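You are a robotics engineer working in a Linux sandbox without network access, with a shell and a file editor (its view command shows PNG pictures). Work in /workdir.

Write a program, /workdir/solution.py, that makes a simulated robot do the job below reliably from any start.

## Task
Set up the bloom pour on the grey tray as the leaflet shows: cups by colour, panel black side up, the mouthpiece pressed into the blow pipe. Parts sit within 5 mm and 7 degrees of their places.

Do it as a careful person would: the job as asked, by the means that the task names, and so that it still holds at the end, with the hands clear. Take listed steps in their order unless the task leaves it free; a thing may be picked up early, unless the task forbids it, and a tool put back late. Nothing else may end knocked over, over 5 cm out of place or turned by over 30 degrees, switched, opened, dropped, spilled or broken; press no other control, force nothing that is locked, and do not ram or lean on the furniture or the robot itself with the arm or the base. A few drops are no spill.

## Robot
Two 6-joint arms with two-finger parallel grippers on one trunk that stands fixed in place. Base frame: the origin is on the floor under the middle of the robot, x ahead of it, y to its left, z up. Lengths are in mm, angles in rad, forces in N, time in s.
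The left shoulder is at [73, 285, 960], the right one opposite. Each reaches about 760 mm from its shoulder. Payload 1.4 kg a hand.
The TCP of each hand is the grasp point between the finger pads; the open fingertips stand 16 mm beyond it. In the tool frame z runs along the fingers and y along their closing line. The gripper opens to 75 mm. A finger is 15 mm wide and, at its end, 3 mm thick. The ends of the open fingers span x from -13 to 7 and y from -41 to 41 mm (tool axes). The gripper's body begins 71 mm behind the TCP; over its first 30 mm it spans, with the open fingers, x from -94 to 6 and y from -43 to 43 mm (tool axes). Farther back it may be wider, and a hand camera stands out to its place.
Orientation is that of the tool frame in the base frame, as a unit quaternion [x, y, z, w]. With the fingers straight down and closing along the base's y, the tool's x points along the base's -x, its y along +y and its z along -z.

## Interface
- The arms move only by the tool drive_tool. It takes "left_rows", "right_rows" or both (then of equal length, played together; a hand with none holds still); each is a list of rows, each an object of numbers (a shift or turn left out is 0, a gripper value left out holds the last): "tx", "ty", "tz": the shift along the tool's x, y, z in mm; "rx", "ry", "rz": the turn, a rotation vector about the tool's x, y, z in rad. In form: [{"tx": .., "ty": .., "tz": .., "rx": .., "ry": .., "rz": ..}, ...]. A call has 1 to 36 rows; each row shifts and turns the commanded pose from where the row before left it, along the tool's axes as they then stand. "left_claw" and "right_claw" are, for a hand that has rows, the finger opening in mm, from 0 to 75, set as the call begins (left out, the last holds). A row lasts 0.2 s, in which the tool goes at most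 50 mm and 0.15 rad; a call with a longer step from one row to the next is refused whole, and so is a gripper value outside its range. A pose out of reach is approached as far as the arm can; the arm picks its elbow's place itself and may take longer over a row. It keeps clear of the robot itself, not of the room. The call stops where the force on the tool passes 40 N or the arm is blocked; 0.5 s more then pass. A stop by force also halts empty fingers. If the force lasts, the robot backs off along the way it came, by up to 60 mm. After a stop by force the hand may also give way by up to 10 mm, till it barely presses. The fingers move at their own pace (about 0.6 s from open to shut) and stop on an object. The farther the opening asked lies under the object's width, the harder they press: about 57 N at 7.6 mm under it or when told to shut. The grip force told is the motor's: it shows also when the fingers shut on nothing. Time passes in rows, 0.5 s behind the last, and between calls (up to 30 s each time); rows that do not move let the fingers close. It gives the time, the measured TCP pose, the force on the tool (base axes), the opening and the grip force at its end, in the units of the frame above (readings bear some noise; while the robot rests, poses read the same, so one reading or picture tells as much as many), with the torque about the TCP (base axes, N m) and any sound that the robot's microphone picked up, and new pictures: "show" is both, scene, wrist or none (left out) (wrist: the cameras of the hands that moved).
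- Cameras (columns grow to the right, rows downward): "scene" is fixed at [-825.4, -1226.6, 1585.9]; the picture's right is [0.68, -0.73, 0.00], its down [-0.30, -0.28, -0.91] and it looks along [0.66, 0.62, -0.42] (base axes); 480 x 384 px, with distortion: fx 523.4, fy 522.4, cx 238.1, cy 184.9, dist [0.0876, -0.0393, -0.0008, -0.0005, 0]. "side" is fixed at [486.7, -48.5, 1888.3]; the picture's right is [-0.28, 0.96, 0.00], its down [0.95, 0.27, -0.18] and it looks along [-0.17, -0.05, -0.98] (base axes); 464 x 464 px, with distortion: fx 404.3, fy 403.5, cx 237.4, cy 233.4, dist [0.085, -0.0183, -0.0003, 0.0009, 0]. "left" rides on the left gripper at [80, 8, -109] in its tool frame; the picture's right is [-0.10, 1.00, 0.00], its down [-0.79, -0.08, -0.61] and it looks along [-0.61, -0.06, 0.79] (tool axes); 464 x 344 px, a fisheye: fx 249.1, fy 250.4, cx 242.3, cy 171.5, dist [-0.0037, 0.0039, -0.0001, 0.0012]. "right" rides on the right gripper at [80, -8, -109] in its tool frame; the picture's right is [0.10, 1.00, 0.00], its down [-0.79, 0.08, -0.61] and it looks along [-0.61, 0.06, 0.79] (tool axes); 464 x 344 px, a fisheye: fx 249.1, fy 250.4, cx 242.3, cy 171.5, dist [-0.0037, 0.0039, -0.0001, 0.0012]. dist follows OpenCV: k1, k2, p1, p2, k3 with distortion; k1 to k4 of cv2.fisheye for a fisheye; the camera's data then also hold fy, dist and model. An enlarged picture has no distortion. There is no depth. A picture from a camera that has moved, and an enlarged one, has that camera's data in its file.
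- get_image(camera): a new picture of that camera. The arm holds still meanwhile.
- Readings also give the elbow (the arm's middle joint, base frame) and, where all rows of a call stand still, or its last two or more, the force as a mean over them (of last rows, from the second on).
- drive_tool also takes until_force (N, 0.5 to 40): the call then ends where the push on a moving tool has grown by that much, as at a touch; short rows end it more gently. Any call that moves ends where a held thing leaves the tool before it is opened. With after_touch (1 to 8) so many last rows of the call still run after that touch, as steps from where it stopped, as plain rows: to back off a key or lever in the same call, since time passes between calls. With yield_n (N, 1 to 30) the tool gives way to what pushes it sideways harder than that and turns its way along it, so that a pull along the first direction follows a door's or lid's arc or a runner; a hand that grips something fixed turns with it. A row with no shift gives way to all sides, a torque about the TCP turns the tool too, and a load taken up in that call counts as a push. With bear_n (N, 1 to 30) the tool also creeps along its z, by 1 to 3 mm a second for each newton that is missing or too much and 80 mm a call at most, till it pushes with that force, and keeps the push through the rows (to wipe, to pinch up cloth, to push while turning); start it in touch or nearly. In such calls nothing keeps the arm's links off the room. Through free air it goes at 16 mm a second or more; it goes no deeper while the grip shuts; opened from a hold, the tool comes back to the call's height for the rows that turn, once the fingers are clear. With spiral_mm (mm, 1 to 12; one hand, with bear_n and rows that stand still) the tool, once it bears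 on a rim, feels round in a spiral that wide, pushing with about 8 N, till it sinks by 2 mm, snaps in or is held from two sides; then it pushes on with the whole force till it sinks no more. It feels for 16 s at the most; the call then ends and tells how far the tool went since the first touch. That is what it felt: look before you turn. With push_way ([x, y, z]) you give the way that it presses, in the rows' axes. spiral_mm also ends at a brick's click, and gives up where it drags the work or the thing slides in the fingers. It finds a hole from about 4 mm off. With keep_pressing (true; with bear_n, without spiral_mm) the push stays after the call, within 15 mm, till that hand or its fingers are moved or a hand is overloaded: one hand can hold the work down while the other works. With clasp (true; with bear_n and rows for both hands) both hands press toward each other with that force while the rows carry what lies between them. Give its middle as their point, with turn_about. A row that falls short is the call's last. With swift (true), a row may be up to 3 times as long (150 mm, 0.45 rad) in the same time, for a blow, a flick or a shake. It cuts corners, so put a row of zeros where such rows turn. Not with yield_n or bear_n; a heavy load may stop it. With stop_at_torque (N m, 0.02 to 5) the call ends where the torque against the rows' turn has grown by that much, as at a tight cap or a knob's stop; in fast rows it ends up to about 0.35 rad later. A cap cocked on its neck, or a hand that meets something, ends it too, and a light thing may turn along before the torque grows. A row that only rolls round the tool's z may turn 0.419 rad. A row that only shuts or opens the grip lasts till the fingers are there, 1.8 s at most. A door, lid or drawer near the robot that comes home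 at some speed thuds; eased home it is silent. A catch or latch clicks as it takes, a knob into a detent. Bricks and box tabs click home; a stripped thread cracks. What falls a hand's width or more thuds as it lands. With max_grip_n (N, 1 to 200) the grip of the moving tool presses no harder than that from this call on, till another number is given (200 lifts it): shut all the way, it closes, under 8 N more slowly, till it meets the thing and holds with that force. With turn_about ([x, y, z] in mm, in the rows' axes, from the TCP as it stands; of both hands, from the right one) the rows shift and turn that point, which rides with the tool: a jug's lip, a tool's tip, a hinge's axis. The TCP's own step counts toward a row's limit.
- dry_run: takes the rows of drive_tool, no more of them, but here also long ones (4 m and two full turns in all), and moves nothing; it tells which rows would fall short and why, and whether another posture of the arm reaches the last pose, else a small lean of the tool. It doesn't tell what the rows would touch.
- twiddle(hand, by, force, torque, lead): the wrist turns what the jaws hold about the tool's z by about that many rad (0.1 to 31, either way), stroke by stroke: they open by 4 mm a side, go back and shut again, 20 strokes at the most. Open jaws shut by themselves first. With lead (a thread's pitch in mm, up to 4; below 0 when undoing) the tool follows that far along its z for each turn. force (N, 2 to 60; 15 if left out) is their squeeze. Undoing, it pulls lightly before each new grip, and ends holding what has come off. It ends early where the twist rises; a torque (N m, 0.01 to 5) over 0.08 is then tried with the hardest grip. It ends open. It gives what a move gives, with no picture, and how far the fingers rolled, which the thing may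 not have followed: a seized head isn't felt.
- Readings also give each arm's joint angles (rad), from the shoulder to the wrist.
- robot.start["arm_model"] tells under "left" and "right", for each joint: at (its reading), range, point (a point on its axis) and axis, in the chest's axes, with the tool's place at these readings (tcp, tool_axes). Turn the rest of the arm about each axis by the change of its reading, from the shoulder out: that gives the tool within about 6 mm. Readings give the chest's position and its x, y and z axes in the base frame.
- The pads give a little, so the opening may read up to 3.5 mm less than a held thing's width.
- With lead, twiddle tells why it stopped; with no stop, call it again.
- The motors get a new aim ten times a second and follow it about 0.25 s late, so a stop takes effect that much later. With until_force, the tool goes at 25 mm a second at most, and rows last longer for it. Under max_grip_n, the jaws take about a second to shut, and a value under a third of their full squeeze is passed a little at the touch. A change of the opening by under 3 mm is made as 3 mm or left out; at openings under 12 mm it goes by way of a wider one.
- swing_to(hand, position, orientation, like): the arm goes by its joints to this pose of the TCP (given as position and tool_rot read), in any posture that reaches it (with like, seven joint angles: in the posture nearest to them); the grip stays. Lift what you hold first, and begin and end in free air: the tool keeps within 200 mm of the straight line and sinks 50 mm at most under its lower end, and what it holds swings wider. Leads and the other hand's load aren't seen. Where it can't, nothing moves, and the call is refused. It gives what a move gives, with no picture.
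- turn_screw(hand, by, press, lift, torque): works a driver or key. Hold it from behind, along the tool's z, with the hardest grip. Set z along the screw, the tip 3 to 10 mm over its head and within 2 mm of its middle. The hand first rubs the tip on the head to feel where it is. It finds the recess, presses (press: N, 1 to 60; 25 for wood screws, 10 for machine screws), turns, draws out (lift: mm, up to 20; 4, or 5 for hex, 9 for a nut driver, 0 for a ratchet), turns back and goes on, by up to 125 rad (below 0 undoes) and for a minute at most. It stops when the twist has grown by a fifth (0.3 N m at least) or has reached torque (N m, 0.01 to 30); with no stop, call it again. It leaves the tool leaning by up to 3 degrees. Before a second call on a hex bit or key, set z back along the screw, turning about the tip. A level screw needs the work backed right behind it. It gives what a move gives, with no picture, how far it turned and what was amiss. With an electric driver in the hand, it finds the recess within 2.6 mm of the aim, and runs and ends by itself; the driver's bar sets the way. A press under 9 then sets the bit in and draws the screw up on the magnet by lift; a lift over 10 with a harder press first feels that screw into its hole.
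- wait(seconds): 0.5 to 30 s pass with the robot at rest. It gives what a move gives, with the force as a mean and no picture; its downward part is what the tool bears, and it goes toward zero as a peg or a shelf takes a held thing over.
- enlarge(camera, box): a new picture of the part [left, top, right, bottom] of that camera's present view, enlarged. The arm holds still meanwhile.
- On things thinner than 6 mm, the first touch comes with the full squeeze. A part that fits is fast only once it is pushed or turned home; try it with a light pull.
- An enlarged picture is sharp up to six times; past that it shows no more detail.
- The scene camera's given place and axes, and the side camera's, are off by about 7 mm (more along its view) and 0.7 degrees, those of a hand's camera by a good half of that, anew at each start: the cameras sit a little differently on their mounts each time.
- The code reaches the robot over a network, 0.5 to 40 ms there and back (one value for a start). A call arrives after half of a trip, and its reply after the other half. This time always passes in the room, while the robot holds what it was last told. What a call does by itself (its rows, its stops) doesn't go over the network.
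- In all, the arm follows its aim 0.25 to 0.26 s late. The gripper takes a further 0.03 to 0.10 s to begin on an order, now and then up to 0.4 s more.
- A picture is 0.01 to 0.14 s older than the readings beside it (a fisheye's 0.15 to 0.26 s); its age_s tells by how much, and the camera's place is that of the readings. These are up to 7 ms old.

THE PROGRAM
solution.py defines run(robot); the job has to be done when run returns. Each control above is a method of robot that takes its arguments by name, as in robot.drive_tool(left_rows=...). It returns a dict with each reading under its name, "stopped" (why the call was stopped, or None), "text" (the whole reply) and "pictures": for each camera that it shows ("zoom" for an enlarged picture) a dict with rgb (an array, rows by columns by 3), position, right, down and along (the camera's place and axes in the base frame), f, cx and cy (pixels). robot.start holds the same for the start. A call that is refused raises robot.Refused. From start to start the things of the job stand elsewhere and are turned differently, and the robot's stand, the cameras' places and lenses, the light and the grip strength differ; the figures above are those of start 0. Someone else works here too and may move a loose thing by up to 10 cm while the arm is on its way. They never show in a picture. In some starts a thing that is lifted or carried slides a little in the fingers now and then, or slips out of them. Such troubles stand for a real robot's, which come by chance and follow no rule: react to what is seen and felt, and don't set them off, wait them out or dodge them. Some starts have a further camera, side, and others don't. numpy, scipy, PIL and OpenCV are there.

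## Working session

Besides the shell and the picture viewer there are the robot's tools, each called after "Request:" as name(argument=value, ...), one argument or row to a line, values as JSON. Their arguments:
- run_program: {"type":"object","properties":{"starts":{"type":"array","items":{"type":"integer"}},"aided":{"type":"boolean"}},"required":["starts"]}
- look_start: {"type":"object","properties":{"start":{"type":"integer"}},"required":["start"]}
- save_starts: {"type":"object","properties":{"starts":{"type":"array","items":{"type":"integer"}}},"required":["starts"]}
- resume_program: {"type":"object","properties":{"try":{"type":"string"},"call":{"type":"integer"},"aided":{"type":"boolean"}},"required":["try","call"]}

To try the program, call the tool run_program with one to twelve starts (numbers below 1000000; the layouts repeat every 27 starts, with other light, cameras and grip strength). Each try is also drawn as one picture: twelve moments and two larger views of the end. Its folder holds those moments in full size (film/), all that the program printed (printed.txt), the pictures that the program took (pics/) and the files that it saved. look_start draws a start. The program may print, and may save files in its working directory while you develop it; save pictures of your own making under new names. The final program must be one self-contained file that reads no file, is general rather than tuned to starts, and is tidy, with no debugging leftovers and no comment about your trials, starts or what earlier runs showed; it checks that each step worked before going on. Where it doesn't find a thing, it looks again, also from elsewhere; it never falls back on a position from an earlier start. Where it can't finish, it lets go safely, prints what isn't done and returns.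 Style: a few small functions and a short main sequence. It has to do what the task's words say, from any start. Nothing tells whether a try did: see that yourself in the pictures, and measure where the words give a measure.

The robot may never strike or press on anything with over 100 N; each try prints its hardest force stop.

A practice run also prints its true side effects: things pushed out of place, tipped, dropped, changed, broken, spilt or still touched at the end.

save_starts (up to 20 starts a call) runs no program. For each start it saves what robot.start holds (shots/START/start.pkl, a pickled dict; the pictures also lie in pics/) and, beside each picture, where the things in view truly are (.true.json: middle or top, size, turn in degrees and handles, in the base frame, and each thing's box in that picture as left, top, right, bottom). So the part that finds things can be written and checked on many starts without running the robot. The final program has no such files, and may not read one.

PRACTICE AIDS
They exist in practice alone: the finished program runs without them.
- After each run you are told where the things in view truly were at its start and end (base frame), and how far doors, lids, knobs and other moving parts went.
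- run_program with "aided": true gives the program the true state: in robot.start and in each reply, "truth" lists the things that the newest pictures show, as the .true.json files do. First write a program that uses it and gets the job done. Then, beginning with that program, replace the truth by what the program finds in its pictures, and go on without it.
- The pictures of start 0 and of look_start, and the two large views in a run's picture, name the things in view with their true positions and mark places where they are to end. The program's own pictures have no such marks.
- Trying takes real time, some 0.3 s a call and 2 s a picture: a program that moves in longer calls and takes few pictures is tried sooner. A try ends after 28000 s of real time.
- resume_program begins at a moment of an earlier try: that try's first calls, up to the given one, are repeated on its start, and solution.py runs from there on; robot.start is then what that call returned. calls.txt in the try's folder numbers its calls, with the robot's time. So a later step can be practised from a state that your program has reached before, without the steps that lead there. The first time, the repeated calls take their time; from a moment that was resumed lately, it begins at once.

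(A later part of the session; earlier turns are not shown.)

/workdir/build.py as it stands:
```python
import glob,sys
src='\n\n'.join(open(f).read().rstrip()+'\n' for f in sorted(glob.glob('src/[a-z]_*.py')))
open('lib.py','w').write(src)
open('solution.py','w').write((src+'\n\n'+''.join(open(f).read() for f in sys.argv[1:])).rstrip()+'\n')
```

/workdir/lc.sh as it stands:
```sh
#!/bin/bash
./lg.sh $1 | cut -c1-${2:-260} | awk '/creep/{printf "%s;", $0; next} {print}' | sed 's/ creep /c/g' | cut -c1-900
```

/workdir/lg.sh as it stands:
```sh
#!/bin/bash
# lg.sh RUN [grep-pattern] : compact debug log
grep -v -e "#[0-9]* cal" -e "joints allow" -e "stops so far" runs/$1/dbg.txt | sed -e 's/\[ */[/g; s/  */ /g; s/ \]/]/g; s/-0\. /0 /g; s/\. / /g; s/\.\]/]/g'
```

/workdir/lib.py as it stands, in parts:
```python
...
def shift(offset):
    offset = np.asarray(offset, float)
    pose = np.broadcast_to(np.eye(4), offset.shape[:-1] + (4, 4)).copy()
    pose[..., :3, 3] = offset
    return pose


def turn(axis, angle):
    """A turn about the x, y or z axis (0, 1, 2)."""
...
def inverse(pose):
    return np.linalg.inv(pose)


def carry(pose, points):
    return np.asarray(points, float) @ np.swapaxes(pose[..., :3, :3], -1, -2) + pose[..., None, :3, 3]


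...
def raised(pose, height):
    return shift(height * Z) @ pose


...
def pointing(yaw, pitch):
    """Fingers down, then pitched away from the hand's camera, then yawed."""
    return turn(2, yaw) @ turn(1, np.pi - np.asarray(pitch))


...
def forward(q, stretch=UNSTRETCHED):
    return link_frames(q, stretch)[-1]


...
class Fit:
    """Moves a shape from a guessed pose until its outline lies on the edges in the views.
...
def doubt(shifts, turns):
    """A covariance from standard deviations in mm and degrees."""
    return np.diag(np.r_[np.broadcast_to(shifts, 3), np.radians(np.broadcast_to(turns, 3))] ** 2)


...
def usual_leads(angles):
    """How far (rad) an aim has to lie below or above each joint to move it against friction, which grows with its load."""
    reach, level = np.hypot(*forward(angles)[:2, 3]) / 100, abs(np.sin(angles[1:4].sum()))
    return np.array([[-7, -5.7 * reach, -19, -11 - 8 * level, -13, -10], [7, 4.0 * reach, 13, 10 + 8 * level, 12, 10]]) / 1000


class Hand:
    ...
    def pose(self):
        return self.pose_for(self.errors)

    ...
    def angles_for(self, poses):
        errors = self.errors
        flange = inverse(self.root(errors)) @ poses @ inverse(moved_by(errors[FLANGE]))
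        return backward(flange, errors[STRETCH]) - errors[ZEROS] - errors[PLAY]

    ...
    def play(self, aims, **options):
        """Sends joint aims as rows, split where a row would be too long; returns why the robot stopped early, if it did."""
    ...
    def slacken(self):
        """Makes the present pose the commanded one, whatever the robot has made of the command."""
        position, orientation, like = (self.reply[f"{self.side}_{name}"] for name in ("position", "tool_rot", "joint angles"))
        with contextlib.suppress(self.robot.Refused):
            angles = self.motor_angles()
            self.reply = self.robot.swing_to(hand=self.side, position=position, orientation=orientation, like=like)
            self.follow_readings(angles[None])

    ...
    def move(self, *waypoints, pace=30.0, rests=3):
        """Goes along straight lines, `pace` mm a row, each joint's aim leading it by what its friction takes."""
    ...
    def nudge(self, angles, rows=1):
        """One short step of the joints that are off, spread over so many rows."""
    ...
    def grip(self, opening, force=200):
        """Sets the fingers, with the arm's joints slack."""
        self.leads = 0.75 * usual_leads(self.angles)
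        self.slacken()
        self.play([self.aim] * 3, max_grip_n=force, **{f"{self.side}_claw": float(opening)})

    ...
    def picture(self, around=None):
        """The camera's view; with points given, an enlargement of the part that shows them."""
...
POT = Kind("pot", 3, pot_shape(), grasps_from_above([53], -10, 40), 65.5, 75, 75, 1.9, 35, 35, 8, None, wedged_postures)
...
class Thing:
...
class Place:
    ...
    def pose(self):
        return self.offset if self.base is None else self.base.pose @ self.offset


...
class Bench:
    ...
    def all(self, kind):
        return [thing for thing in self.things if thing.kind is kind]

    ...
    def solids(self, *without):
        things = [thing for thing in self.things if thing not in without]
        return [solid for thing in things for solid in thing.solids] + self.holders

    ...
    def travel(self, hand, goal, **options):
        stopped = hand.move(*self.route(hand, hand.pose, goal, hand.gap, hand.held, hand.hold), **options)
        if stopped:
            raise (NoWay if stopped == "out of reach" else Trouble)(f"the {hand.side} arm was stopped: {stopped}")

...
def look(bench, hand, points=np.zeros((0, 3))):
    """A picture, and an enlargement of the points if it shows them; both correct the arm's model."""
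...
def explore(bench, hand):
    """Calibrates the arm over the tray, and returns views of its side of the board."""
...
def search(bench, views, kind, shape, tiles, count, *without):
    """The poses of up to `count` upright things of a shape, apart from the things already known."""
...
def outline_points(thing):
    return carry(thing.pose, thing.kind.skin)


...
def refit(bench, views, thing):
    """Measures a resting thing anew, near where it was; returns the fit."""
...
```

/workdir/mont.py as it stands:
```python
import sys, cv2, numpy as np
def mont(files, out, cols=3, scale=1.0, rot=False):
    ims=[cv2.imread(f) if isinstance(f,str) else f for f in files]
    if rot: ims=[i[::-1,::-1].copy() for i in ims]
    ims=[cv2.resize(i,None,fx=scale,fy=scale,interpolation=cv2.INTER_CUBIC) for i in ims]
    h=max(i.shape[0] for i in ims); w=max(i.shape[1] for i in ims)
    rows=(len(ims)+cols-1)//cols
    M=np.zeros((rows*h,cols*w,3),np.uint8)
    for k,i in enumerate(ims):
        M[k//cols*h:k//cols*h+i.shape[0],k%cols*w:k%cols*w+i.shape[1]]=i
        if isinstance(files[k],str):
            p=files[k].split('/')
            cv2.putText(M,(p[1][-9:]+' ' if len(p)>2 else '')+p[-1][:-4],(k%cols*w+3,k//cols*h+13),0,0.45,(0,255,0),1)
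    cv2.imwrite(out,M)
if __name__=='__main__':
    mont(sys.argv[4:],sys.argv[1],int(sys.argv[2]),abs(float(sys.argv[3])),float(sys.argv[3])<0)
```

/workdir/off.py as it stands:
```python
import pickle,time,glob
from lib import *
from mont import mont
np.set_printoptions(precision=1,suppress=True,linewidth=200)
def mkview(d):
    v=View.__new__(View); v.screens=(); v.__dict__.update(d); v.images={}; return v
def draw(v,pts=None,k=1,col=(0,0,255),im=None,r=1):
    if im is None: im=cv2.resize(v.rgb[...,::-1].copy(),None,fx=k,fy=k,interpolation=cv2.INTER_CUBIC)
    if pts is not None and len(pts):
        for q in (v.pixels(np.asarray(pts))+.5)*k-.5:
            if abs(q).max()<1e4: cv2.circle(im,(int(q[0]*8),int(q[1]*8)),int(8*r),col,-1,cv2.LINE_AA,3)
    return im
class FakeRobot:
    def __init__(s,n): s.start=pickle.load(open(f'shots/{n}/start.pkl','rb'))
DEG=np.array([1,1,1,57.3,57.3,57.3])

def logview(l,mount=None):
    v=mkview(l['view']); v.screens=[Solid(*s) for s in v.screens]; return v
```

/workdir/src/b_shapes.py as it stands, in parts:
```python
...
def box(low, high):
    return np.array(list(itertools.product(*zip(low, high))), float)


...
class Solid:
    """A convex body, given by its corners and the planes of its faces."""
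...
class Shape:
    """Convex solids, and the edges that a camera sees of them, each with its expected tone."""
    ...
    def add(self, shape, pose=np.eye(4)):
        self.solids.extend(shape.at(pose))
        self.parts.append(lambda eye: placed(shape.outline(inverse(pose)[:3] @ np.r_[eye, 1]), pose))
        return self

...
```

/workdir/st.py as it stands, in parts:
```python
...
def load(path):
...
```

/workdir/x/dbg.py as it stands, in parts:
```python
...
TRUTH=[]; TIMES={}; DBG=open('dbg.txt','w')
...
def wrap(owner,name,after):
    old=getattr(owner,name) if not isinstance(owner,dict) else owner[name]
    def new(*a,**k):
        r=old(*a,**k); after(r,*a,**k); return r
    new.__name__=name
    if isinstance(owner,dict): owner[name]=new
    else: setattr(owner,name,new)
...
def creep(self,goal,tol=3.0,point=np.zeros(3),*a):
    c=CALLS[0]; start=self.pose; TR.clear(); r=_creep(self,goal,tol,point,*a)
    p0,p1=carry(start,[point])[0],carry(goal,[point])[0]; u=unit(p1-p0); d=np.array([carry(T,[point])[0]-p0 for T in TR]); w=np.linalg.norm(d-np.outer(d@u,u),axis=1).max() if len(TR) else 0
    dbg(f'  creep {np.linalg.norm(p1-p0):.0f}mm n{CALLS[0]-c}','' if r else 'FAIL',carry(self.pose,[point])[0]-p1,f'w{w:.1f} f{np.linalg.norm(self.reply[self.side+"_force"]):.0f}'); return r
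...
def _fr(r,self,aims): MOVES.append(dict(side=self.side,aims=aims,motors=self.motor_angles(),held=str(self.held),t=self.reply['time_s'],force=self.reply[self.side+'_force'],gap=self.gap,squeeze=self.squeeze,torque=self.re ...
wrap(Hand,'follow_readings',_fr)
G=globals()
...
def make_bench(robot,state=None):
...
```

View /workdir/v/a.png

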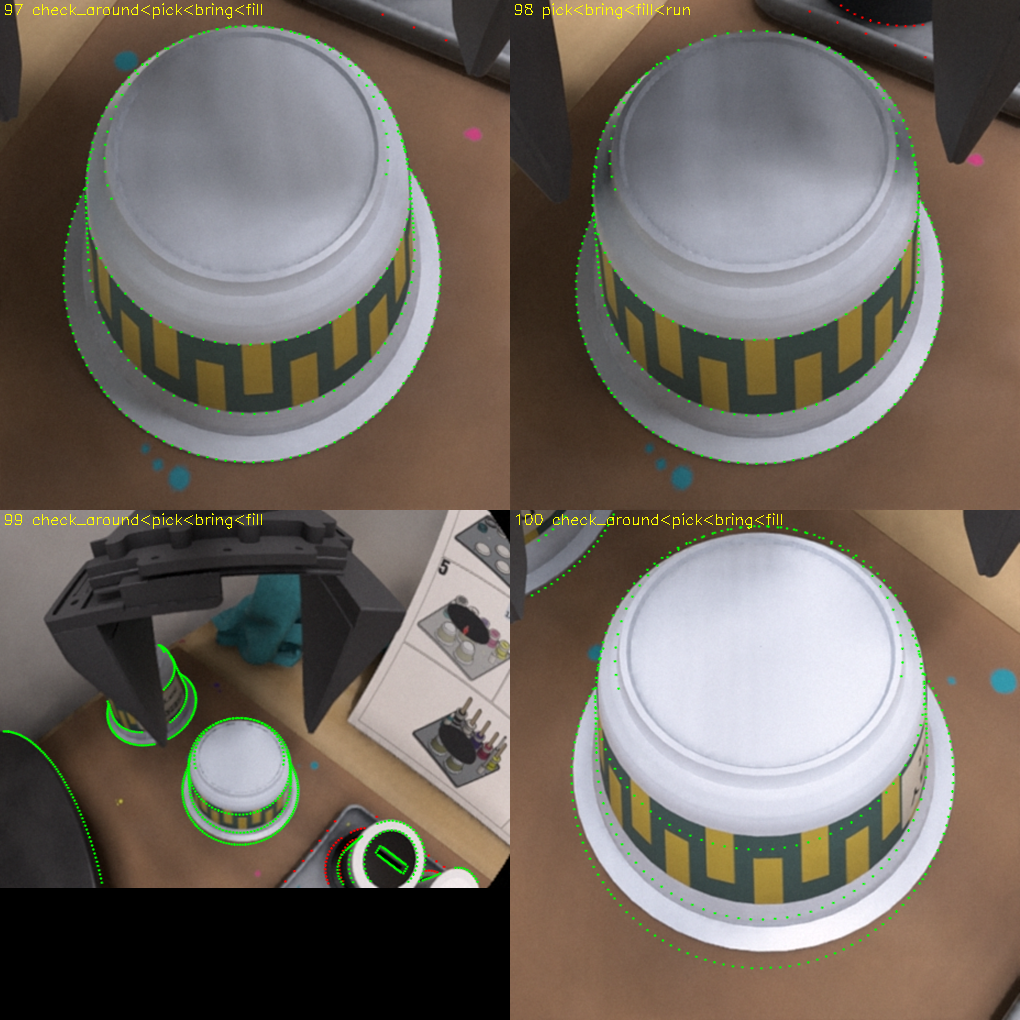

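```bash
cd /workdir; cat > sq2.py <<'E'
from off import *
import sys
for run in sys.argv[1:]:
    LOG=pickle.load(open(f'runs/{run}/log.pkl','rb'))[0]; M=pickle.load(open(f'runs/{run}/moves.pkl','rb')); last=-99
    for i,l in enumerate(LOG):
        if l['held']=='pot' and l['view']['fisheye'] is None and i-last>3:
            last=i; v=logview(l); R=[]
            for sy in np.arange(.88,1.011,.01):
                f=Fit([v],Shape().add(POT.shape,np.diag([1,sy,1,1])@l['hold']),l['tool'],doubt((1.5,.6,1.5),(.8,2.5,1)),()); R.append((f.seen*f.share,sy,f))
            _,sy,f=max(R,key=lambda r:r[0]); hold=inverse(l['tool'])@f.pose@l['hold']; T=inverse(hold)
            tip=carry(T,[(-7,0,16),(7,0,16)]); m=[m for m in M if m['call']<=l['call']][-1]
            print(run,i,l['side'][0],f"squash {100-100*sy:.0f}% share {f.share:.2f} gap {l['gap']} sq {m.get('squeeze')} tcp z {T[2,3]:.1f} tips z {tip[:,2]} x",hold[:2,3],f'pitch {np.degrees(np.arccos(-T[2,2])):.0f}', f"width {2*np.interp(tip[:,2].min(),(11,45.6,53.5),(39.6,34.2,32.3)):.1f}")
E
python sq2.py 044_start0 044_start4 044_start7 039_start9 040_start9 2>&1 | tail -30
```

```text
044_start0 113 l squash 5% share 0.68 gap 65.2 sq 1.8 tcp z 48.0 tips z [31.9 32. ] x [-1.3 -1.5] pitch 1 width 72.7
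044_start0 122 l squash 4% share 0.63 gap 65.2 sq 1.6 tcp z 46.8 tips z [30.8 30.8] x [ 1.1 -1.7] pitch 0 width 73.0
044_start0 131 r squash 3% share 0.76 gap 65.8 sq 0.8 tcp z 55.2 tips z [38.2 40.6] x [-9.5  0.4] pitch 10 width 70.7
044_start4 80 l squash 4% share 0.81 gap 65.3 sq 1.8 tcp z 54.3 tips z [38.3 38.3] x [-0.2 -1.6] pitch 1 width 70.7
044_start4 89 r squash 6% share 0.62 gap 65.3 sq 2.1 tcp z 53.9 tips z [37.8 37.9] x [ 1.3 -0.5] pitch 0 width 70.8
044_start4 98 l squash 3% share 0.69 gap 65.3 sq 1.8 tcp z 53.2 tips z [43.1 35.9] x [26.5  0.7] pitch 31 width 71.4
044_start7 90 l squash 5% share 0.85 gap 65.3 sq 2.1 tcp z 51.4 tips z [35.4 35.4] x [-0.1 -0.2] pitch 0 width 71.6
044_start7 99 l squash 5% share 0.77 gap 65.3 sq 1.8 tcp z 48.5 tips z [32.5 32.5] x [-1.  -0.2] pitch 0 width 72.5
044_start7 108 r squash 4% share 0.56 gap 65.3 sq 1.9 tcp z 65.0 tips z [49.2 48.9] x [ 1.3 -1.9] pitch 1 width 66.8
039_start9 7 l squash 4% share 0.72 gap 65.3 sq None tcp z 50.5 tips z [34.4 34.5] x [-1.8 -1. ] pitch 0 width 71.9
039_start9 16 r squash 4% share 0.67 gap 65.3 sq None tcp z 52.5 tips z [39.8 35.1] x [18.7  0.1] pitch 20 width 71.7
040_start9 4 l squash 3% share 0.73 gap 65.3 sq 2.4 tcp z 58.0 tips z [43.5 41. ] x [ 9.1 -0.4] pitch 11 width 69.8
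040_start9 13 l squash 5% share 0.85 gap 65.3 sq 2.3 tcp z 48.9 tips z [32.9 33. ] x [-1.4 -0.6] pitch 0 width 72.4
040_start9 22 r squash 4% share 0.72 gap 65.3 sq 1.5 tcp z 53.0 tips z [40.5 35.6] x [19.7  0.4] pitch 20 width 71.5
```

```bash
cd /workdir; ./lc.sh 044_start7 | awk '/== call 660/,/== call 720/' | cut -c1-420|head -12; python - <<'E'
import pickle,numpy as np
from lib import *
np.set_printoptions(precision=1,suppress=True,linewidth=200)
import re
for run in ('044_start0','044_start2','044_start4','044_start7'):
    M=pickle.load(open(f'runs/{run}/moves.pkl','rb')); out=[]
    for a,m in zip(M,M[1:]):
        if len(m['aims'])==8 and 64<m['gap']<67:
            if len(a['aims'])!=8: z0=forward(a['motors'])[2,3]; out.append(f"\n{run} {m['side'][0]} {m['call']}:")
            out.append(f"{68+forward(m['motors'])[2,3]-z0:.0f}:{m['squeeze']}/{m['force'][2]:.0f}")
    print(' '.join(out))
E
```

```text
== call 660 t1337 right pot [44.2 -296.9] -> [-82 54 5] cost 9 yaw 121 pitch 0 h 53
 grip 75 -> 75.1 0.0N z 298.0
 #105 refit pot 445/0.71 [-0.3 -0.3 0.1 0.1 0.2 1] -> [44 -297.2 0.5] yaw 2 lean 0.2 ERR[-0.6 -0.3 0.5]
c6mm n2 [-0.2 -0.5 0.2] w0.6 f3;c30mm n5 [-0.2 0.1 0.2] w1.4 f2; #106 refit pot 217/0.77 [1.5 0.4 0 0 -0.2 0.1] -> [45.5 -296.7 0.4] yaw 2 lean 0.1 ERR[0.8 0.1 0.4]
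c2mm n3 [0.5 0.2 -0.7] w3.9 f3; grip 70 -> 70.0 0.1N z 67.8
 STOP 680 stopped in row 3 (right hand): the held thing left the tool; the commanded pose is now the measured one
 grip 66 -> 65.3 1.1N z 67.8
 took 65.3 1.6N z 65
c23mm n5 [-0.1 0.1 -0.1] w1.1 f4; #108 hold 320/0.61 [1.1 -2.4 -0.4 -0.1 -0.1 -0] ERR[0.5 0.9 0.5]
c13mm n4 [-1.3 0.1 -1.5] w4.4 f8; #110 hold 357/0.68 [0.2 -0.4 -0.2 -0.3 -0.1 -0] ERR[0.4 1 2.5]
c4mm n1 [-0.9 -0.7 -1.9] w1.3 f10;c6mm n2 [0.6 -0.2 0.8] w1.7 f5;c6mm n2 [0.3 0 2.8] w0.4 f5; grip 75 -> 75.1 0.0N z 71.0
c15mm n5 [1 1.4 0.9] w2.6 f8;c17mm n4 [0.2 0.6 0.2] w1.4 f3; #112 refit pot 453/0.72 [-0.5 1.2 0.8 0 0.1 1.2] -> [-80.8 53.5 5.8] yaw -134 lean 0.1 ERR[0.4 0.4 0.8]

044_start0 l 659: 66:0.1/2 66:0.0/1 66:0.0/1 64:0.0/1 62:0.1/2 60:0.0/2 58:0.1/2 58:1.0/2 57:0.2/3 56:0.6/2 54:0.6/3 53:1.1/2 52:1.5/2 51:1.0/3 50:1.8/4 49:1.6/5 
044_start0 l 731: 68:0.1/2 67:0.0/1 67:0.0/2 67:0.0/2 66:0.1/2 63:0.0/2 60:0.1/2 56:0.0/2 54:0.7/2 53:0.4/3 51:0.0/3 49:0.8/3 48:1.2/3 47:1.7/4 
044_start0 r 803: 66:0.1/1 63:0.0/2 63:0.2/1 62:0.1/2 60:0.1/1 59:0.3/2 58:0.2/3 57:0.8/4 56:0.7/2

044_start2 l 537: 66:0.0/1 66:0.1/2 65:0.1/2 62:0.0/2 59:0.1/1 58:0.1/2 56:0.0/2 55:0.7/1 53:0.7/2 52:0.9/4 51:0.9/4 49:0.0/2 46:0.1/1 43:0.2/5

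044_start4 l 441: 66:0.2/2 67:0.0/1 67:0.2/1 66:0.0/2 65:0.1/2 63:0.3/2 62:0.8/2 61:0.7/3 60:0.7/3 60:0.4/2 59:0.3/4 58:1.7/2 57:0.4/3 57:1.1/1 57:1.4/1 56:1.5/4 
044_start4 r 514: 66:0.1/2 66:0.0/2 66:0.1/2 62:0.0/1 60:0.0/3 60:0.5/3 59:0.5/2 59:0.4/2 58:0.9/3 57:0.9/3 56:1.2/3 54:1.5/5 53:1.3/5 52:1.8/4 52:2.0/6 
044_start4 l 594: 67:0.2/1 67:0.0/1 67:0.0/0 65:0.1/-0 62:0.2/3 61:0.2/3 62:0.4/2 61:0.9/3 60:0.2/4 59:0.5/3 58:1.2/3 57:0.8/4 56:1.2/3 55:0.5/5 53:1.9/6

044_start7 l 529: 66:0.0/2 66:0.0/1 66:0.0/2 65:0.0/3 63:0.0/0 61:0.1/2 60:0.9/3 60:0.2/3 58:0.8/3 57:0.7/3 55:1.3/3 54:0.3/2 53:1.4/4 50:2.5/5 
044_start7 l 605: 65:0.1/2 64:0.0/1 65:0.1/1 62:0.0/1 61:0.0/2 59:0.1/1 58:0.4/2 57:0.1/3 57:0.7/3 56:1.3/4 54:1.0/4 54:0.9/3 52:1.7/4 52:1.5/4 51:1.4/4 50:2.0/6 
044_start7 r 682: 67:1.1/1 65:1.6/3 64:1.9/3
```

```bash
cd /workdir; python - <<'E'
import pickle,numpy as np
from lib import *
np.set_printoptions(precision=1,suppress=True,linewidth=200)
for run,lo,hi in (('039_start9',402,422),):
    M=pickle.load(open(f'runs/{run}/moves.pkl','rb')); print(run)
    for m in M:
        if lo<=m['call']<=hi:
            print(m['call'],m['t'],len(m['aims']),'pos',forward(m['motors'])[:3,3],'gap',m['gap'],'F',m['force'])
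E
tail -22 runs/031_start6/solution.py | cut -c1-260; cat runs/031_start6/printed.txt | cut -c1-200 | tail -5;  cat runs/031_start3/printed.txt | cut -c1-200 | tail -4; tail -16 runs/034_start5/solution.py | cut -c1-260
```

```text
039_start9
402 484.4 3 pos [ 479.8   -9.4 -166.2] gap 74.9 F [-5.8, 0.4, 0.4]
404 485.4 3 pos [ 479.7   -7.  -165.5] gap 74.9 F [8.0, -0.1, -1.1]
405 486.1 1 pos [ 479.7   -7.8 -166. ] gap 74.9 F [1.7, -0.5, 0.1]
406 487.2 4 pos [ 479.7   -7.8 -166. ] gap 70.0 F [-0.2, 0.2, 0.0]
407 487.9 1 pos [ 479.7   -7.8 -166. ] gap 70.0 F [0.0, 0.1, -0.5]
408 489.1 4 pos [ 479.7   -8.7 -166. ] gap 66.0 F [-0.2, -0.4, 0.6]
409 491.0 8 pos [ 480.5   -7.  -166. ] gap 66.0 F [-1.9, -1.5, 1.0]
410 492.9 8 pos [ 480.5   -7.  -166. ] gap 66.0 F [0.2, 0.4, 1.6]
411 494.8 8 pos [ 480.5   -5.1 -167. ] gap 66.0 F [0.7, 0.4, 2.2]
412 496.7 8 pos [ 478.7   -6.3 -170.5] gap 66.0 F [-2.1, 0.1, 1.9]
413 498.6 8 pos [ 480.1   -7.9 -171.6] gap 66.0 F [1.8, 0.3, 2.4]
414 501.0 8 pos [ 479.4   -9.7 -173.6] gap 65.7 F [-0.2, 0.3, 2.7]
415 503.0 8 pos [ 481.6   -9.7 -174.7] gap 65.7 F [-11.6, 0.9, 1.1]
416 504.9 8 pos [ 481.8   -9.8 -174. ] gap 65.7 F [2.7, 0.9, -1.4]
417 507.3 8 pos [ 481.5   -9.7 -176.1] gap 65.3 F [0.7, 0.1, -1.0]
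418 509.2 8 pos [ 478.2  -10.6 -178.3] gap 65.3 F [-1.5, 0.0, 1.6]
419 511.1 8 pos [ 478.2   -7.3 -181.7] gap 65.3 F [-11.1, -0.1, 0.3]
420 513.1 8 pos [ 477.7   -7.2 -184.5] gap 65.3 F [1.4, 0.0, 1.5]
421 515.0 8 pos [ 479.    -6.3 -185.2] gap 65.3 F [-7.5, -0.6, 1.8]
422 516.9 8 pos [ 480.    -6.7 -186.4] gap 65.3 F [-11.0, 0.8, 2.5]
    G=shift(53*Z)@pointing(0,0)
    def dent(t,v):
        R=[]
        for sy in np.arange(.88,1.021,.01):
            f=Fit(v[1:],Shape().add(t.shape,np.diag([1,sy,1,1])),shift(t.pose[:3,3]),doubt((2,2,1),.3),bench.solids(t)); R.append((round(f.share,2),round(sy,2)))
        return tuple(map(float,max(R)[::-1]))
    for t,(cap,floor) in zip(sorted(bench.all(POT),key=lambda t:t.pose[1,3]),((200,68),(200,66.5))):
      for rep in range(3):
        h.grip(75); bench.travel(h,shift(t.pose[:3,3])@G@shift(-45*Z)); v=look(bench,h,outline_points(t)); refit(bench,v,t); d0=dent(t,v)
        h.creep(shift(t.pose[:3,3]*(1,1,0))@raised(G,15),1.5); refit(bench,[h.picture(outline_points(t))],t)
        T=shift(t.pose[:3,3])@G; h.creep(raised(T,15),1.5); h.play([h.motor_angles()]); g=[]
        def note(s): g.append(f"{h.gap}/{h.reply['left_grasp_force']}{'S' if s else ''}")
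        note(h.play([h.aim],max_grip_n=cap,left_claw=floor))
        for k in range(4): note(h.nudge(h.angles_for(raised(T,11-5*k))) if floor else h.play([h.aim]))
        h.held,h.hold=t,inverse(h.pose)@t.pose; n=0; g.append(f"z{h.pose[2,3]-t.pose[2,3]:.0f} f{h.reply['left_force'][2]}"); T=h.pose
        for k in range(4): n+=bool(h.nudge(h.angles_for(raised(T,5*k+5))))
        for k in range(2): n+=bool(h.move(raised(shift((-60,0,0))@T,70),raised(T,20)))
        r=h.robot.get_image(camera='left'); p=np.array(h.reply['left_position']); o=min((o for o in r['truth'] if 'pot' in o['name']),key=lambda o:np.linalg.norm(p-o['centre']))
        print(cap,floor,d0,' '.join(g),'|',h.gap,h.reply['left_grasp_force'],'stops',n,round(o['centre'][2]-p[2]),o['tilt'])
        h.creep(T); h.grip(75); h.held=None; withdraw(h,h.pose,POT)
      v=look(bench,h,outline_points(t)); print(dent(t,v))
  except Exception as e: print(repr(e))
200 68 (1.0, 0.72) 68.0/0.1 68.0/0.1 68.0/0.0 68.0/0.1 68.0/0.5 z49 f1.8 | 68.0 0.3 stops 0 -23 0
(1.0, 0.78)
200 66.5 (1.01, 0.09) 67.0/0.0 67.0/0.0 64.7/8.1 67.0/0.8 67.0/0.0 z49 f1.5 | 67.0 0.1 stops 0 -46 0
200 66.5 (0.88, 0.18) 66.6/0.3 66.6/0.1 66.6/0.1 66.6/0.2 66.6/0.1 z51 f0.1 | 66.6 0.0 stops 0 -52 0
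Trouble('the left arm was stopped: stopped in row 4 (left hand): the force on the tool passed its limit at 40 N (the readings are from after the stop); the commanded pose is now the measured one')
200 66.5 (1.0, 0.74) 67.0/0.1 67.0/0.0 67.0/0.1 66.4/0.7 66.5/2.2 z53 f5.7 | 66.5 1.8 stops 0 -22 0
200 66.5 (1.0, 0.75) 66.5/0.0 66.5/0.0 66.5/0.4 66.8/1.5 66.8/1.9 z54 f5.6 | 66.7 1.2 stops 0 -23 1
200 66.5 (1.0, 0.75) 66.7/0.0 66.7/0.1 66.8/0.5 67.0/1.8 66.5/2.0 z54 f4.7 | 66.5 1.7 stops 0 -23 1
(1.0, 0.74)
        for sy in np.arange(.9,1.011,.01):
            f=Fit(v,Shape().add(t.shape,np.diag([1,sy,1,1])),shift(t.pose[:3,3])@turn(2,yaw),doubt((2,2,1),.3),bench.solids(t)); R.append((round(f.share,2),round(sy,2)))
        return round(100-100*max(R)[1])
    for t,(name,cap,z) in zip(sorted(bench.all(POT),key=lambda t:t.pose[1,3]),METHODS):
      G=shift(z*Z)@pointing(0,.17); h.grip(75); bench.travel(h,shift(t.pose[:3,3])@raised(G,45)); v=look(bench,h,outline_points(t)); out=[]
      if not refit(bench,v,t).good: print('gone'); continue
      h.creep(shift(t.pose[:3,3])@raised(G,15))
      for rep in range(14):
        v=[h.picture(outline_points(t))]; refit(bench,v,t); d=dent(t,v,0)
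        T=shift(t.pose[:3,3]+rng.normal(0,.7,3))@G; h.creep(T,1.5); h.play([h.motor_angles()])
        s=h.play([h.aim]*8,max_grip_n=cap,left_claw=0); txt=h.reply['text']; g=f"d{d} {h.gap:.0f}/{h.squeeze:.1f}{'S' if s else ''}"; n=0
        for k in (6,12,18,8,0): n+=bool(h.nudge(h.angles_for(raised(T,k)))); txt+=h.reply['text']; g+=(f">{h.gap:.0f}/{h.squeeze:.1f}" if k==18 else '')
        out.append(g+'s'*n+('CRACK' if 'crack' in txt else '')); h.grip(75); h.nudge(h.angles_for(raised(T,3)))
        if 'crack' in txt: break
      print(name,', '.join(out)); h.creep(raised(T,45))
  except Exception as e: print(repr(e))
```

```bash
cd /workdir; cat > x/s5.py <<'E'
CR=[]
wrap(Hand,'follow_readings',lambda r,h,a: 'crack' in h.reply['text'] and CR.append(1))
METHODS=[('A',200,64,62),('B',2.5,63,62)]
def run(robot):
  bench=make_bench(robot); rng=np.random.default_rng(0)
  try:
    for h in bench.hands[::-1]: h.move(h.rest,rests=0)
    h=bench.hands[0]; views=explore(bench,h); bench.unexplored=[]
    tiles=np.array([(x,y,0) for x in (45,90,135,180) for y in (180,225,270,315,360,405)],float)
    for p in search(bench,views,POT,POT.shape,tiles,2): bench.add(Thing(POT,p))
    bench.holders+=[Solid(box((-150,190,0),(0,420,62)))]
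    def dent(t,v,yaw,z=0):
        R=[]
        for sy in np.arange(.9,1.011,.01):
            f=Fit(v,Shape().add(t.shape,np.diag([1,sy,1,1])),shift(t.pose[:3,3]+z*Z)@turn(2,yaw),doubt((2,2,2),.3),bench.solids(t)); R.append((round(f.share,2),round(sy,2)))
        return round(100-100*max(R)[1])
    for t,(name,cap,gap,z) in zip(sorted(bench.all(POT),key=lambda t:t.pose[1,3]),METHODS):
      G=shift(z*Z)@pointing(0,0.1); h.grip(75); bench.travel(h,shift(t.pose[:3,3])@raised(G,40)); v=look(bench,h,outline_points(t)); out=[]
      if not refit(bench,v,t).good: print('gone'); continue
      h.creep(shift(t.pose[:3,3])@raised(G,8))
      for rep in range(22):
        if rep%3==0: v=[h.picture(outline_points(t))]; refit(bench,v,t)
        CR.clear(); yaw=-0.03*rep
        T=shift(t.pose[:3,3]+rng.normal(0,(.7,.7,1.3)))@turn(2,yaw)@G; h.creep(T,1.5); h.leads=0.75*usual_leads(h.angles); h.slacken()
        s=h.play([h.aim]*3,max_grip_n=cap,left_claw=gap); T=h.pose
        g=f"{T[2,3]:.0f}:{h.gap:.1f}/{h.squeeze:.1f}{'S' if s else ''}"; n=0
        for k in (6,15): n+=bool(h.nudge(h.angles_for(raised(T,k))))
        g+=f">{h.squeeze:.1f}"
        if rep%3==0:
            v=[h.picture(carry(raised(t.pose,15),POT.skin))]; g+=f' q{dent(t,v,yaw,(h.pose-T)[2,3])}'
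            p=np.array(h.reply['left_position']); o=min((o for o in TRUTH if 'pot' in o['name']),key=lambda o:np.linalg.norm(p-o['centre']))
            g+='' if o['centre'][2]>768 else ' LOST'
        for k in (5,0): n+=bool(h.nudge(h.angles_for(raised(T,k))))
        out.append(g+'s'*n+('CRACK' if CR else '')); h.grip(75)
        if CR: break
      h.creep(raised(T,15)); print(name,'; '.join(out),'dent',dent(t,[h.picture(outline_points(t))],yaw)); h.creep(raised(T,40))
  except Exception as e: print(repr(e))
E
python build.py x/dbg.py x/s5.py
```

```text
(no output)
```

Request:
run_program(
  starts=[2,3,7,9],
  aided=true,
)

```text
start 2: the program ran to its end; ended at 305 s after 310 calls; force stops 0; side effects: none; picture: runs/045_start2/film.png
truly, at the start (base frame, mm): stand pot middle [442.0, 287.0, 759.0], turned -130.0 degrees; stand pot middle [442.0, 412.0, 759.0], turned 180.0 degrees; primed oval panel middle [267.0, 352.0, 787.0], turned -90.0 degrees; mixing stick middle [483.0, -145.0, 794.0], turned 0.0 degrees; lidded black paint cup middle [292.0, -258.0, 754.0], turned -90.0 degrees; lidded white paint cup middle [217.0, -338.0, 754.0], turned -90.0 degrees; stand pot middle [387.0, -250.0, 759.0], turned -80.0 degrees; lidded pink paint cup middle [195.0, -246.0, 754.0], turned -167.0 degrees; mixing stick middle [483.0, -268.0, 794.0], turned 0.0 degrees; mixing stick middle [483.0, -186.0, 794.0], turned 0.0 degrees; lidded yellow paint cup middle [217.0, -178.0, 754.0], turned -90.0 degrees; mixing stick middle [483.0, -309.0, 794.0], turned 0.0 degrees; lidded purple paint cup middle [292.0, -178.0, 754.0], turned -90.0 degrees; activator bottle middle [322.0, -367.0, 771.0], turned -68.0 degrees; short blow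 pipe middle [377.0, -345.0, 802.0], turned 180.0 degrees; mixing stick middle [483.0, -227.0, 794.0], turned 0.0 degrees
truly, at the end (base frame, mm): stand pot middle [453.0, 287.0, 759.0], turned -130.0 degrees; stand pot middle [378.0, 409.0, 759.0], turned 176.0 degrees; primed oval panel middle [267.0, 352.0, 787.0], turned -90.0 degrees; mixing stick middle [483.0, -145.0, 794.0], turned 0.0 degrees; lidded black paint cup middle [292.0, -258.0, 754.0], turned -90.0 degrees; lidded white paint cup middle [217.0, -338.0, 754.0], turned -90.0 degrees; stand pot middle [387.0, -250.0, 759.0], turned -80.0 degrees; lidded pink paint cup middle [195.0, -246.0, 754.0], turned -167.0 degrees; mixing stick middle [483.0, -268.0, 794.0], turned 0.0 degrees; mixing stick middle [483.0, -186.0, 794.0], turned 0.0 degrees; lidded yellow paint cup middle [217.0, -178.0, 754.0], turned -90.0 degrees; mixing stick middle [483.0, -309.0, 794.0], turned 0.0 degrees; lidded purple paint cup middle [292.0, -178.0, 754.0], turned -90.0 degrees; activator bottle middle [322.0, -367.0, 771.0], turned -68.0 degrees; short blow pipe middle [377.0, -345.0, 802.0], turned 180.0 degrees; mixing stick middle [483.0, -227.0, 794.0], turned 0.0 degrees
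A 62:64.0/0.7S>0.5 q0; 63:64.0/0.4S>0.7; 64:64.0/0.6>0.1; 62:64.2/0.2>0.9 q3; 61:64.2/1.3>1.2; 64:64.0/0.7>1.2; 65:64.0/0.4>0.3 q1; 66:64.0/1.0>0.6; 63:64.0/0.4S>0.2; 66:64.0/1.0>0.8 q1; 64:64.0/1.0>0.2; 66:64.0/0.1>0.0; 65:64.0/0.1>0.1 q1 LOST; 66:64.0/0.1>0.0; 64:64.0/0.0>0.1; 64:64.0/0.0>0.0 q4 LOST; 65:64.0/0.0>0.1; 65:64.0/0.2>1.1; 66:64.0/0.2>0.0 q3 LOST; 65:64.0/0.2>0.6; 66:64.0/0.5>1.1; 64:64.0/0.7>0.8 q2 dent 0
gone

start 3: the program ran to its end; ended at 583 s after 611 calls; force stops 0; side effects: none; picture: runs/045_start3/film.png
truly, at the start (base frame, mm): stand pot middle [492.0, 237.0, 759.0], turned -130.0 degrees; stand pot middle [492.0, 362.0, 759.0], turned 180.0 degrees; primed oval panel middle [317.0, 302.0, 787.0], turned -90.0 degrees; mixing stick middle [533.0, -195.0, 794.0], turned 0.0 degrees; lidded black paint cup middle [342.0, -308.0, 754.0], turned -90.0 degrees; lidded white paint cup middle [272.0, -411.0, 754.0], turned -5.0 degrees; stand pot middle [437.0, -300.0, 759.0], turned -80.0 degrees; lidded pink paint cup middle [267.0, -308.0, 754.0], turned -90.0 degrees; mixing stick middle [533.0, -318.0, 794.0], turned 0.0 degrees; mixing stick middle [533.0, -236.0, 794.0], turned 0.0 degrees; lidded yellow paint cup middle [267.0, -228.0, 754.0], turned -90.0 degrees; mixing stick middle [533.0, -359.0, 794.0], turned 0.0 degrees; lidded purple paint cup middle [342.0, -228.0, 754.0], turned -90.0 degrees; activator bottle middle [339.0, -405.0, 771.0], turned 118.0 degrees; short blow pipe middle [427.0, -395.0, 802.0], turned 180.0 degrees; mixing stick middle [533.0, -277.0, 794.0], turned 0.0 degrees
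truly, at the end (base frame, mm): stand pot middle [518.0, 231.0, 759.0], turned -130.0 degrees; stand pot middle [512.0, 362.0, 759.0], turned -179.0 degrees; primed oval panel middle [317.0, 302.0, 787.0], turned -90.0 degrees; mixing stick middle [533.0, -195.0, 794.0], turned 0.0 degrees; lidded black paint cup middle [342.0, -308.0, 754.0], turned -90.0 degrees; lidded white paint cup middle [272.0, -411.0, 754.0], turned -5.0 degrees; stand pot middle [437.0, -300.0, 759.0], turned -80.0 degrees; lidded pink paint cup middle [267.0, -308.0, 754.0], turned -90.0 degrees; mixing stick middle [533.0, -318.0, 794.0], turned 0.0 degrees; mixing stick middle [533.0, -236.0, 794.0], turned 0.0 degrees; lidded yellow paint cup middle [267.0, -228.0, 754.0], turned -90.0 degrees; mixing stick middle [533.0, -359.0, 794.0], turned 0.0 degrees; lidded purple paint cup middle [342.0, -228.0, 754.0], turned -90.0 degrees; activator bottle middle [339.0, -405.0, 771.0], turned 118.0 degrees; short blow pipe middle [427.0, -395.0, 802.0], turned 180.0 degrees; mixing stick middle [533.0, -277.0, 794.0], turned 0.0 degrees
A 66:64.0/0.0>0.2 q2 LOST; 62:64.1/0.5S>0.3; 64:64.1/0.7>0.6; 65:64.1/1.0S>0.3 q2; 64:64.1/0.3S>1.1; 65:64.1/0.3S>0.4; 64:64.1/0.5S>0.5 q2; 64:64.1/0.0S>0.3; 63:64.1/0.2>0.6; 65:64.1/1.1>0.2 q1; 63:64.1/0.8>0.5; 65:64.0/0.1>0.0; 65:64.0/0.0>0.0 q0 LOST; 66:64.0/0.1>0.0; 66:64.0/0.0>0.1; 67:64.0/0.0>0.0 q0 LOST; 63:64.1/0.1>0.3; 63:64.1/0.1>0.1; 64:64.1/0.8>0.5 q1 LOST; 64:64.1/0.4>1.0; 68:64.0/0.1>0.1; 65:64.1/1.1>0.9 q1 dent 0
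B 62:63.2/1.5>2.0 q4; 61:63.4/1.5>1.9; 61:63.6/2.0>2.1; 65:62.7/0.4S>0.7 q3; 64:62.9/0.5S>1.4; 64:62.9/0.3S>0.3; 63:63.0/0.2S>0.9 q1; 68:63.0/0.2>0.0; 65:62.1/0.6>0.2; 67:63.0/0.0>0.1 q2 LOST; 63:63.1/0.8>0.5s; 67:63.0/0.1>0.0; 65:63.1/0.2S>0.9 q2; 64:63.2/0.3>0.0; 62:63.4/0.9>2.0; 65:63.1/0.5>1.0 q1 LOSTs; 66:63.1/0.6>0.5s; 66:63.1/1.4>0.2s; 66:63.1/1.2>0.9 q9 LOSTs; 61:63.5/1.7>1.5; 66:62.7/1.0S>1.1; 64:62.9/1.3S>0.7 q3 dent 0

start 7: the program ran to its end; ended at 599 s after 620 calls; force stops 0; side effects: none; picture: runs/045_start7/film.png
truly, at the start (base frame, mm): stand pot middle [492.0, 287.0, 759.0], turned -130.0 degrees; stand pot middle [492.0, 412.0, 759.0], turned 180.0 degrees; primed oval panel middle [317.0, 352.0, 787.0], turned -90.0 degrees; mixing stick middle [533.0, -145.0, 794.0], turned 0.0 degrees; lidded black paint cup middle [342.0, -258.0, 754.0], turned -90.0 degrees; lidded white paint cup middle [241.0, -326.0, 754.0], turned 93.0 degrees; stand pot middle [437.0, -250.0, 759.0], turned -80.0 degrees; lidded pink paint cup middle [267.0, -258.0, 754.0], turned -90.0 degrees; mixing stick middle [533.0, -268.0, 794.0], turned 0.0 degrees; mixing stick middle [533.0, -186.0, 794.0], turned 0.0 degrees; lidded yellow paint cup middle [267.0, -178.0, 754.0], turned -90.0 degrees; mixing stick middle [533.0, -309.0, 794.0], turned 0.0 degrees; lidded purple paint cup middle [342.0, -178.0, 754.0], turned -90.0 degrees; activator bottle middle [330.0, -358.0, 771.0], turned 100.0 degrees; short blow pipe middle [427.0, -345.0, 802.0], turned 180.0 degrees; mixing stick middle [533.0, -227.0, 794.0], turned 0.0 degrees
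truly, at the end (base frame, mm): stand pot middle [510.0, 291.0, 759.0], turned -129.0 degrees; stand pot middle [516.0, 409.0, 759.0], turned -178.0 degrees; primed oval panel middle [317.0, 352.0, 787.0], turned -90.0 degrees; mixing stick middle [533.0, -145.0, 794.0], turned 0.0 degrees; lidded black paint cup middle [342.0, -258.0, 754.0], turned -90.0 degrees; lidded white paint cup middle [241.0, -326.0, 754.0], turned 93.0 degrees; stand pot middle [437.0, -250.0, 759.0], turned -80.0 degrees; lidded pink paint cup middle [267.0, -258.0, 754.0], turned -90.0 degrees; mixing stick middle [533.0, -268.0, 794.0], turned 0.0 degrees; mixing stick middle [533.0, -186.0, 794.0], turned 0.0 degrees; lidded yellow paint cup middle [267.0, -178.0, 754.0], turned -90.0 degrees; mixing stick middle [533.0, -309.0, 794.0], turned 0.0 degrees; lidded purple paint cup middle [342.0, -178.0, 754.0], turned -90.0 degrees; activator bottle middle [330.0, -358.0, 771.0], turned 100.0 degrees; short blow pipe middle [427.0, -345.0, 802.0], turned 180.0 degrees; mixing stick middle [533.0, -227.0, 794.0], turned 0.0 degrees
A 61:64.3/0.8S>0.6 q1; 65:64.3/0.9>0.9; 63:64.3/0.5S>0.3; 64:64.3/0.3>0.5 q1; 60:64.3/1.8>1.4; 65:64.3/1.0>1.0; 63:64.3/1.2S>0.6 q1; 66:64.3/0.3>0.5; 63:64.3/1.1S>0.6; 63:64.3/1.6>1.2 q3; 64:64.3/1.0>0.1; 65:63.9/0.2>0.2; 65:63.9/0.0>0.0 q0 LOST; 67:63.9/0.0>0.1; 65:63.9/0.1>0.1; 67:63.9/0.1>0.1 q2 LOST; 64:63.9/0.0>0.0; 63:64.3/0.7>0.1; 65:64.3/0.4>1.0 q0; 64:64.3/1.2>1.2; 67:63.9/0.0>0.1; 62:64.3/1.3>1.0 q2 dent 0
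B 66:63.2/0.8>0.5 q0 LOSTs; 66:63.2/1.9>0.7; 69:63.2/0.2S>0.1; 64:63.2/1.3>1.4 q3; 64:63.2/1.0S>1.2; 60:63.2/1.2>1.4; 67:62.9/0.2>0.0 q4 LOST; 68:62.9/0.2>0.1; 65:63.2/0.1>0.1; 64:63.2/1.3S>1.3 q2; 63:63.2/1.1>0.4; 66:62.9/0.4>0.5; 66:63.2/0.8>1.1 q1; 67:63.2/0.3>1.3; 64:63.2/0.8>1.2; 66:63.2/0.5S>0.8 q3; 68:63.2/0.7>0.7s; 68:63.2/0.8S>1.0; 65:63.2/0.8>1.4 q3; 61:62.6/2.9S>2.8; 61:63.2/1.8>2.2s; 66:63.2/0.7S>0.7 q1 dent 0

start 9: the program ran to its end; ended at 325 s after 331 calls; force stops 0; side effects: none; picture: runs/045_start9/film.png
truly, at the start (base frame, mm): stand pot middle [541.0, 294.0, 759.0], turned -89.0 degrees; stand pot middle [492.0, 412.0, 759.0], turned 180.0 degrees; primed oval panel middle [317.0, 352.0, 787.0], turned -90.0 degrees; mixing stick middle [533.0, -145.0, 794.0], turned 0.0 degrees; lidded black paint cup middle [342.0, -258.0, 754.0], turned -90.0 degrees; lidded white paint cup middle [267.0, -338.0, 754.0], turned -90.0 degrees; stand pot middle [437.0, -250.0, 759.0], turned -80.0 degrees; lidded pink paint cup middle [267.0, -258.0, 754.0], turned -90.0 degrees; mixing stick middle [533.0, -268.0, 794.0], turned 0.0 degrees; mixing stick middle [533.0, -186.0, 794.0], turned 0.0 degrees; lidded yellow paint cup middle [267.0, -178.0, 754.0], turned -90.0 degrees; mixing stick middle [533.0, -309.0, 794.0], turned 0.0 degrees; lidded purple paint cup middle [342.0, -178.0, 754.0], turned -90.0 degrees; activator bottle middle [334.0, -327.0, 771.0], turned -96.0 degrees; short blow pipe middle [427.0, -345.0, 802.0], turned 180.0 degrees; mixing stick middle [533.0, -227.0, 794.0], turned 0.0 degrees
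truly, at the end (base frame, mm): stand pot middle [574.0, 284.0, 759.0], turned -89.0 degrees; stand pot middle [484.0, 423.0, 759.0], turned -178.0 degrees; primed oval panel middle [317.0, 352.0, 787.0], turned -90.0 degrees; mixing stick middle [533.0, -145.0, 794.0], turned 0.0 degrees; lidded black paint cup middle [342.0, -258.0, 754.0], turned -90.0 degrees; lidded white paint cup middle [267.0, -338.0, 754.0], turned -90.0 degrees; stand pot middle [437.0, -250.0, 759.0], turned -80.0 degrees; lidded pink paint cup middle [267.0, -258.0, 754.0], turned -90.0 degrees; mixing stick middle [533.0, -268.0, 794.0], turned 0.0 degrees; mixing stick middle [533.0, -186.0, 794.0], turned 0.0 degrees; lidded yellow paint cup middle [267.0, -178.0, 754.0], turned -90.0 degrees; mixing stick middle [533.0, -309.0, 794.0], turned 0.0 degrees; lidded purple paint cup middle [342.0, -178.0, 754.0], turned -90.0 degrees; activator bottle middle [334.0, -327.0, 771.0], turned -96.0 degrees; short blow pipe middle [427.0, -345.0, 802.0], turned 180.0 degrees; mixing stick middle [533.0, -227.0, 794.0], turned 0.0 degrees
A 63:64.4/0.8>0.8 q3; 66:64.0/1.2>0.3; 61:64.4/1.2>1.3; 62:64.0/0.7>0.8 q2; 62:64.4/1.0>1.1; 66:64.0/0.0>0.1; 64:64.0/0.5>0.6 q1; 61:64.0/0.4>0.4; 63:64.0/0.5>0.4; 64:64.0/0.2>0.0 q0 LOST; 63:64.0/0.1>0.8; 65:64.0/0.1>0.6; 62:64.4/0.8>0.8 q3; 65:64.0/0.9>0.2; 66:64.0/0.6>0.3; 63:64.4/0.8>1.2 q3; 65:64.0/1.1>0.6s; 66:64.0/0.7>0.7; 65:64.0/0.5>0.2 q2 LOSTs; 62:64.4/1.4>1.8; 65:64.0/0.3>0.3; 65:64.0/0.1>0.0 q2 LOST dent 10
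gone
```

```bash
cd /workdir; sed -i "s/^METHODS=.*/METHODS=[('A',200,64,57),('B',200,62,56)]/; s/range(22)/range(18)/; s/if not refit(bench,v,t).good: print('gone'); continue/refit(bench,v,t)/; s/yaw=-0.03\*rep/yaw=0.03*(rep-9)/" x/s5.py; python build.py x/dbg.py x/s5.py
```

```text
(no output)
```

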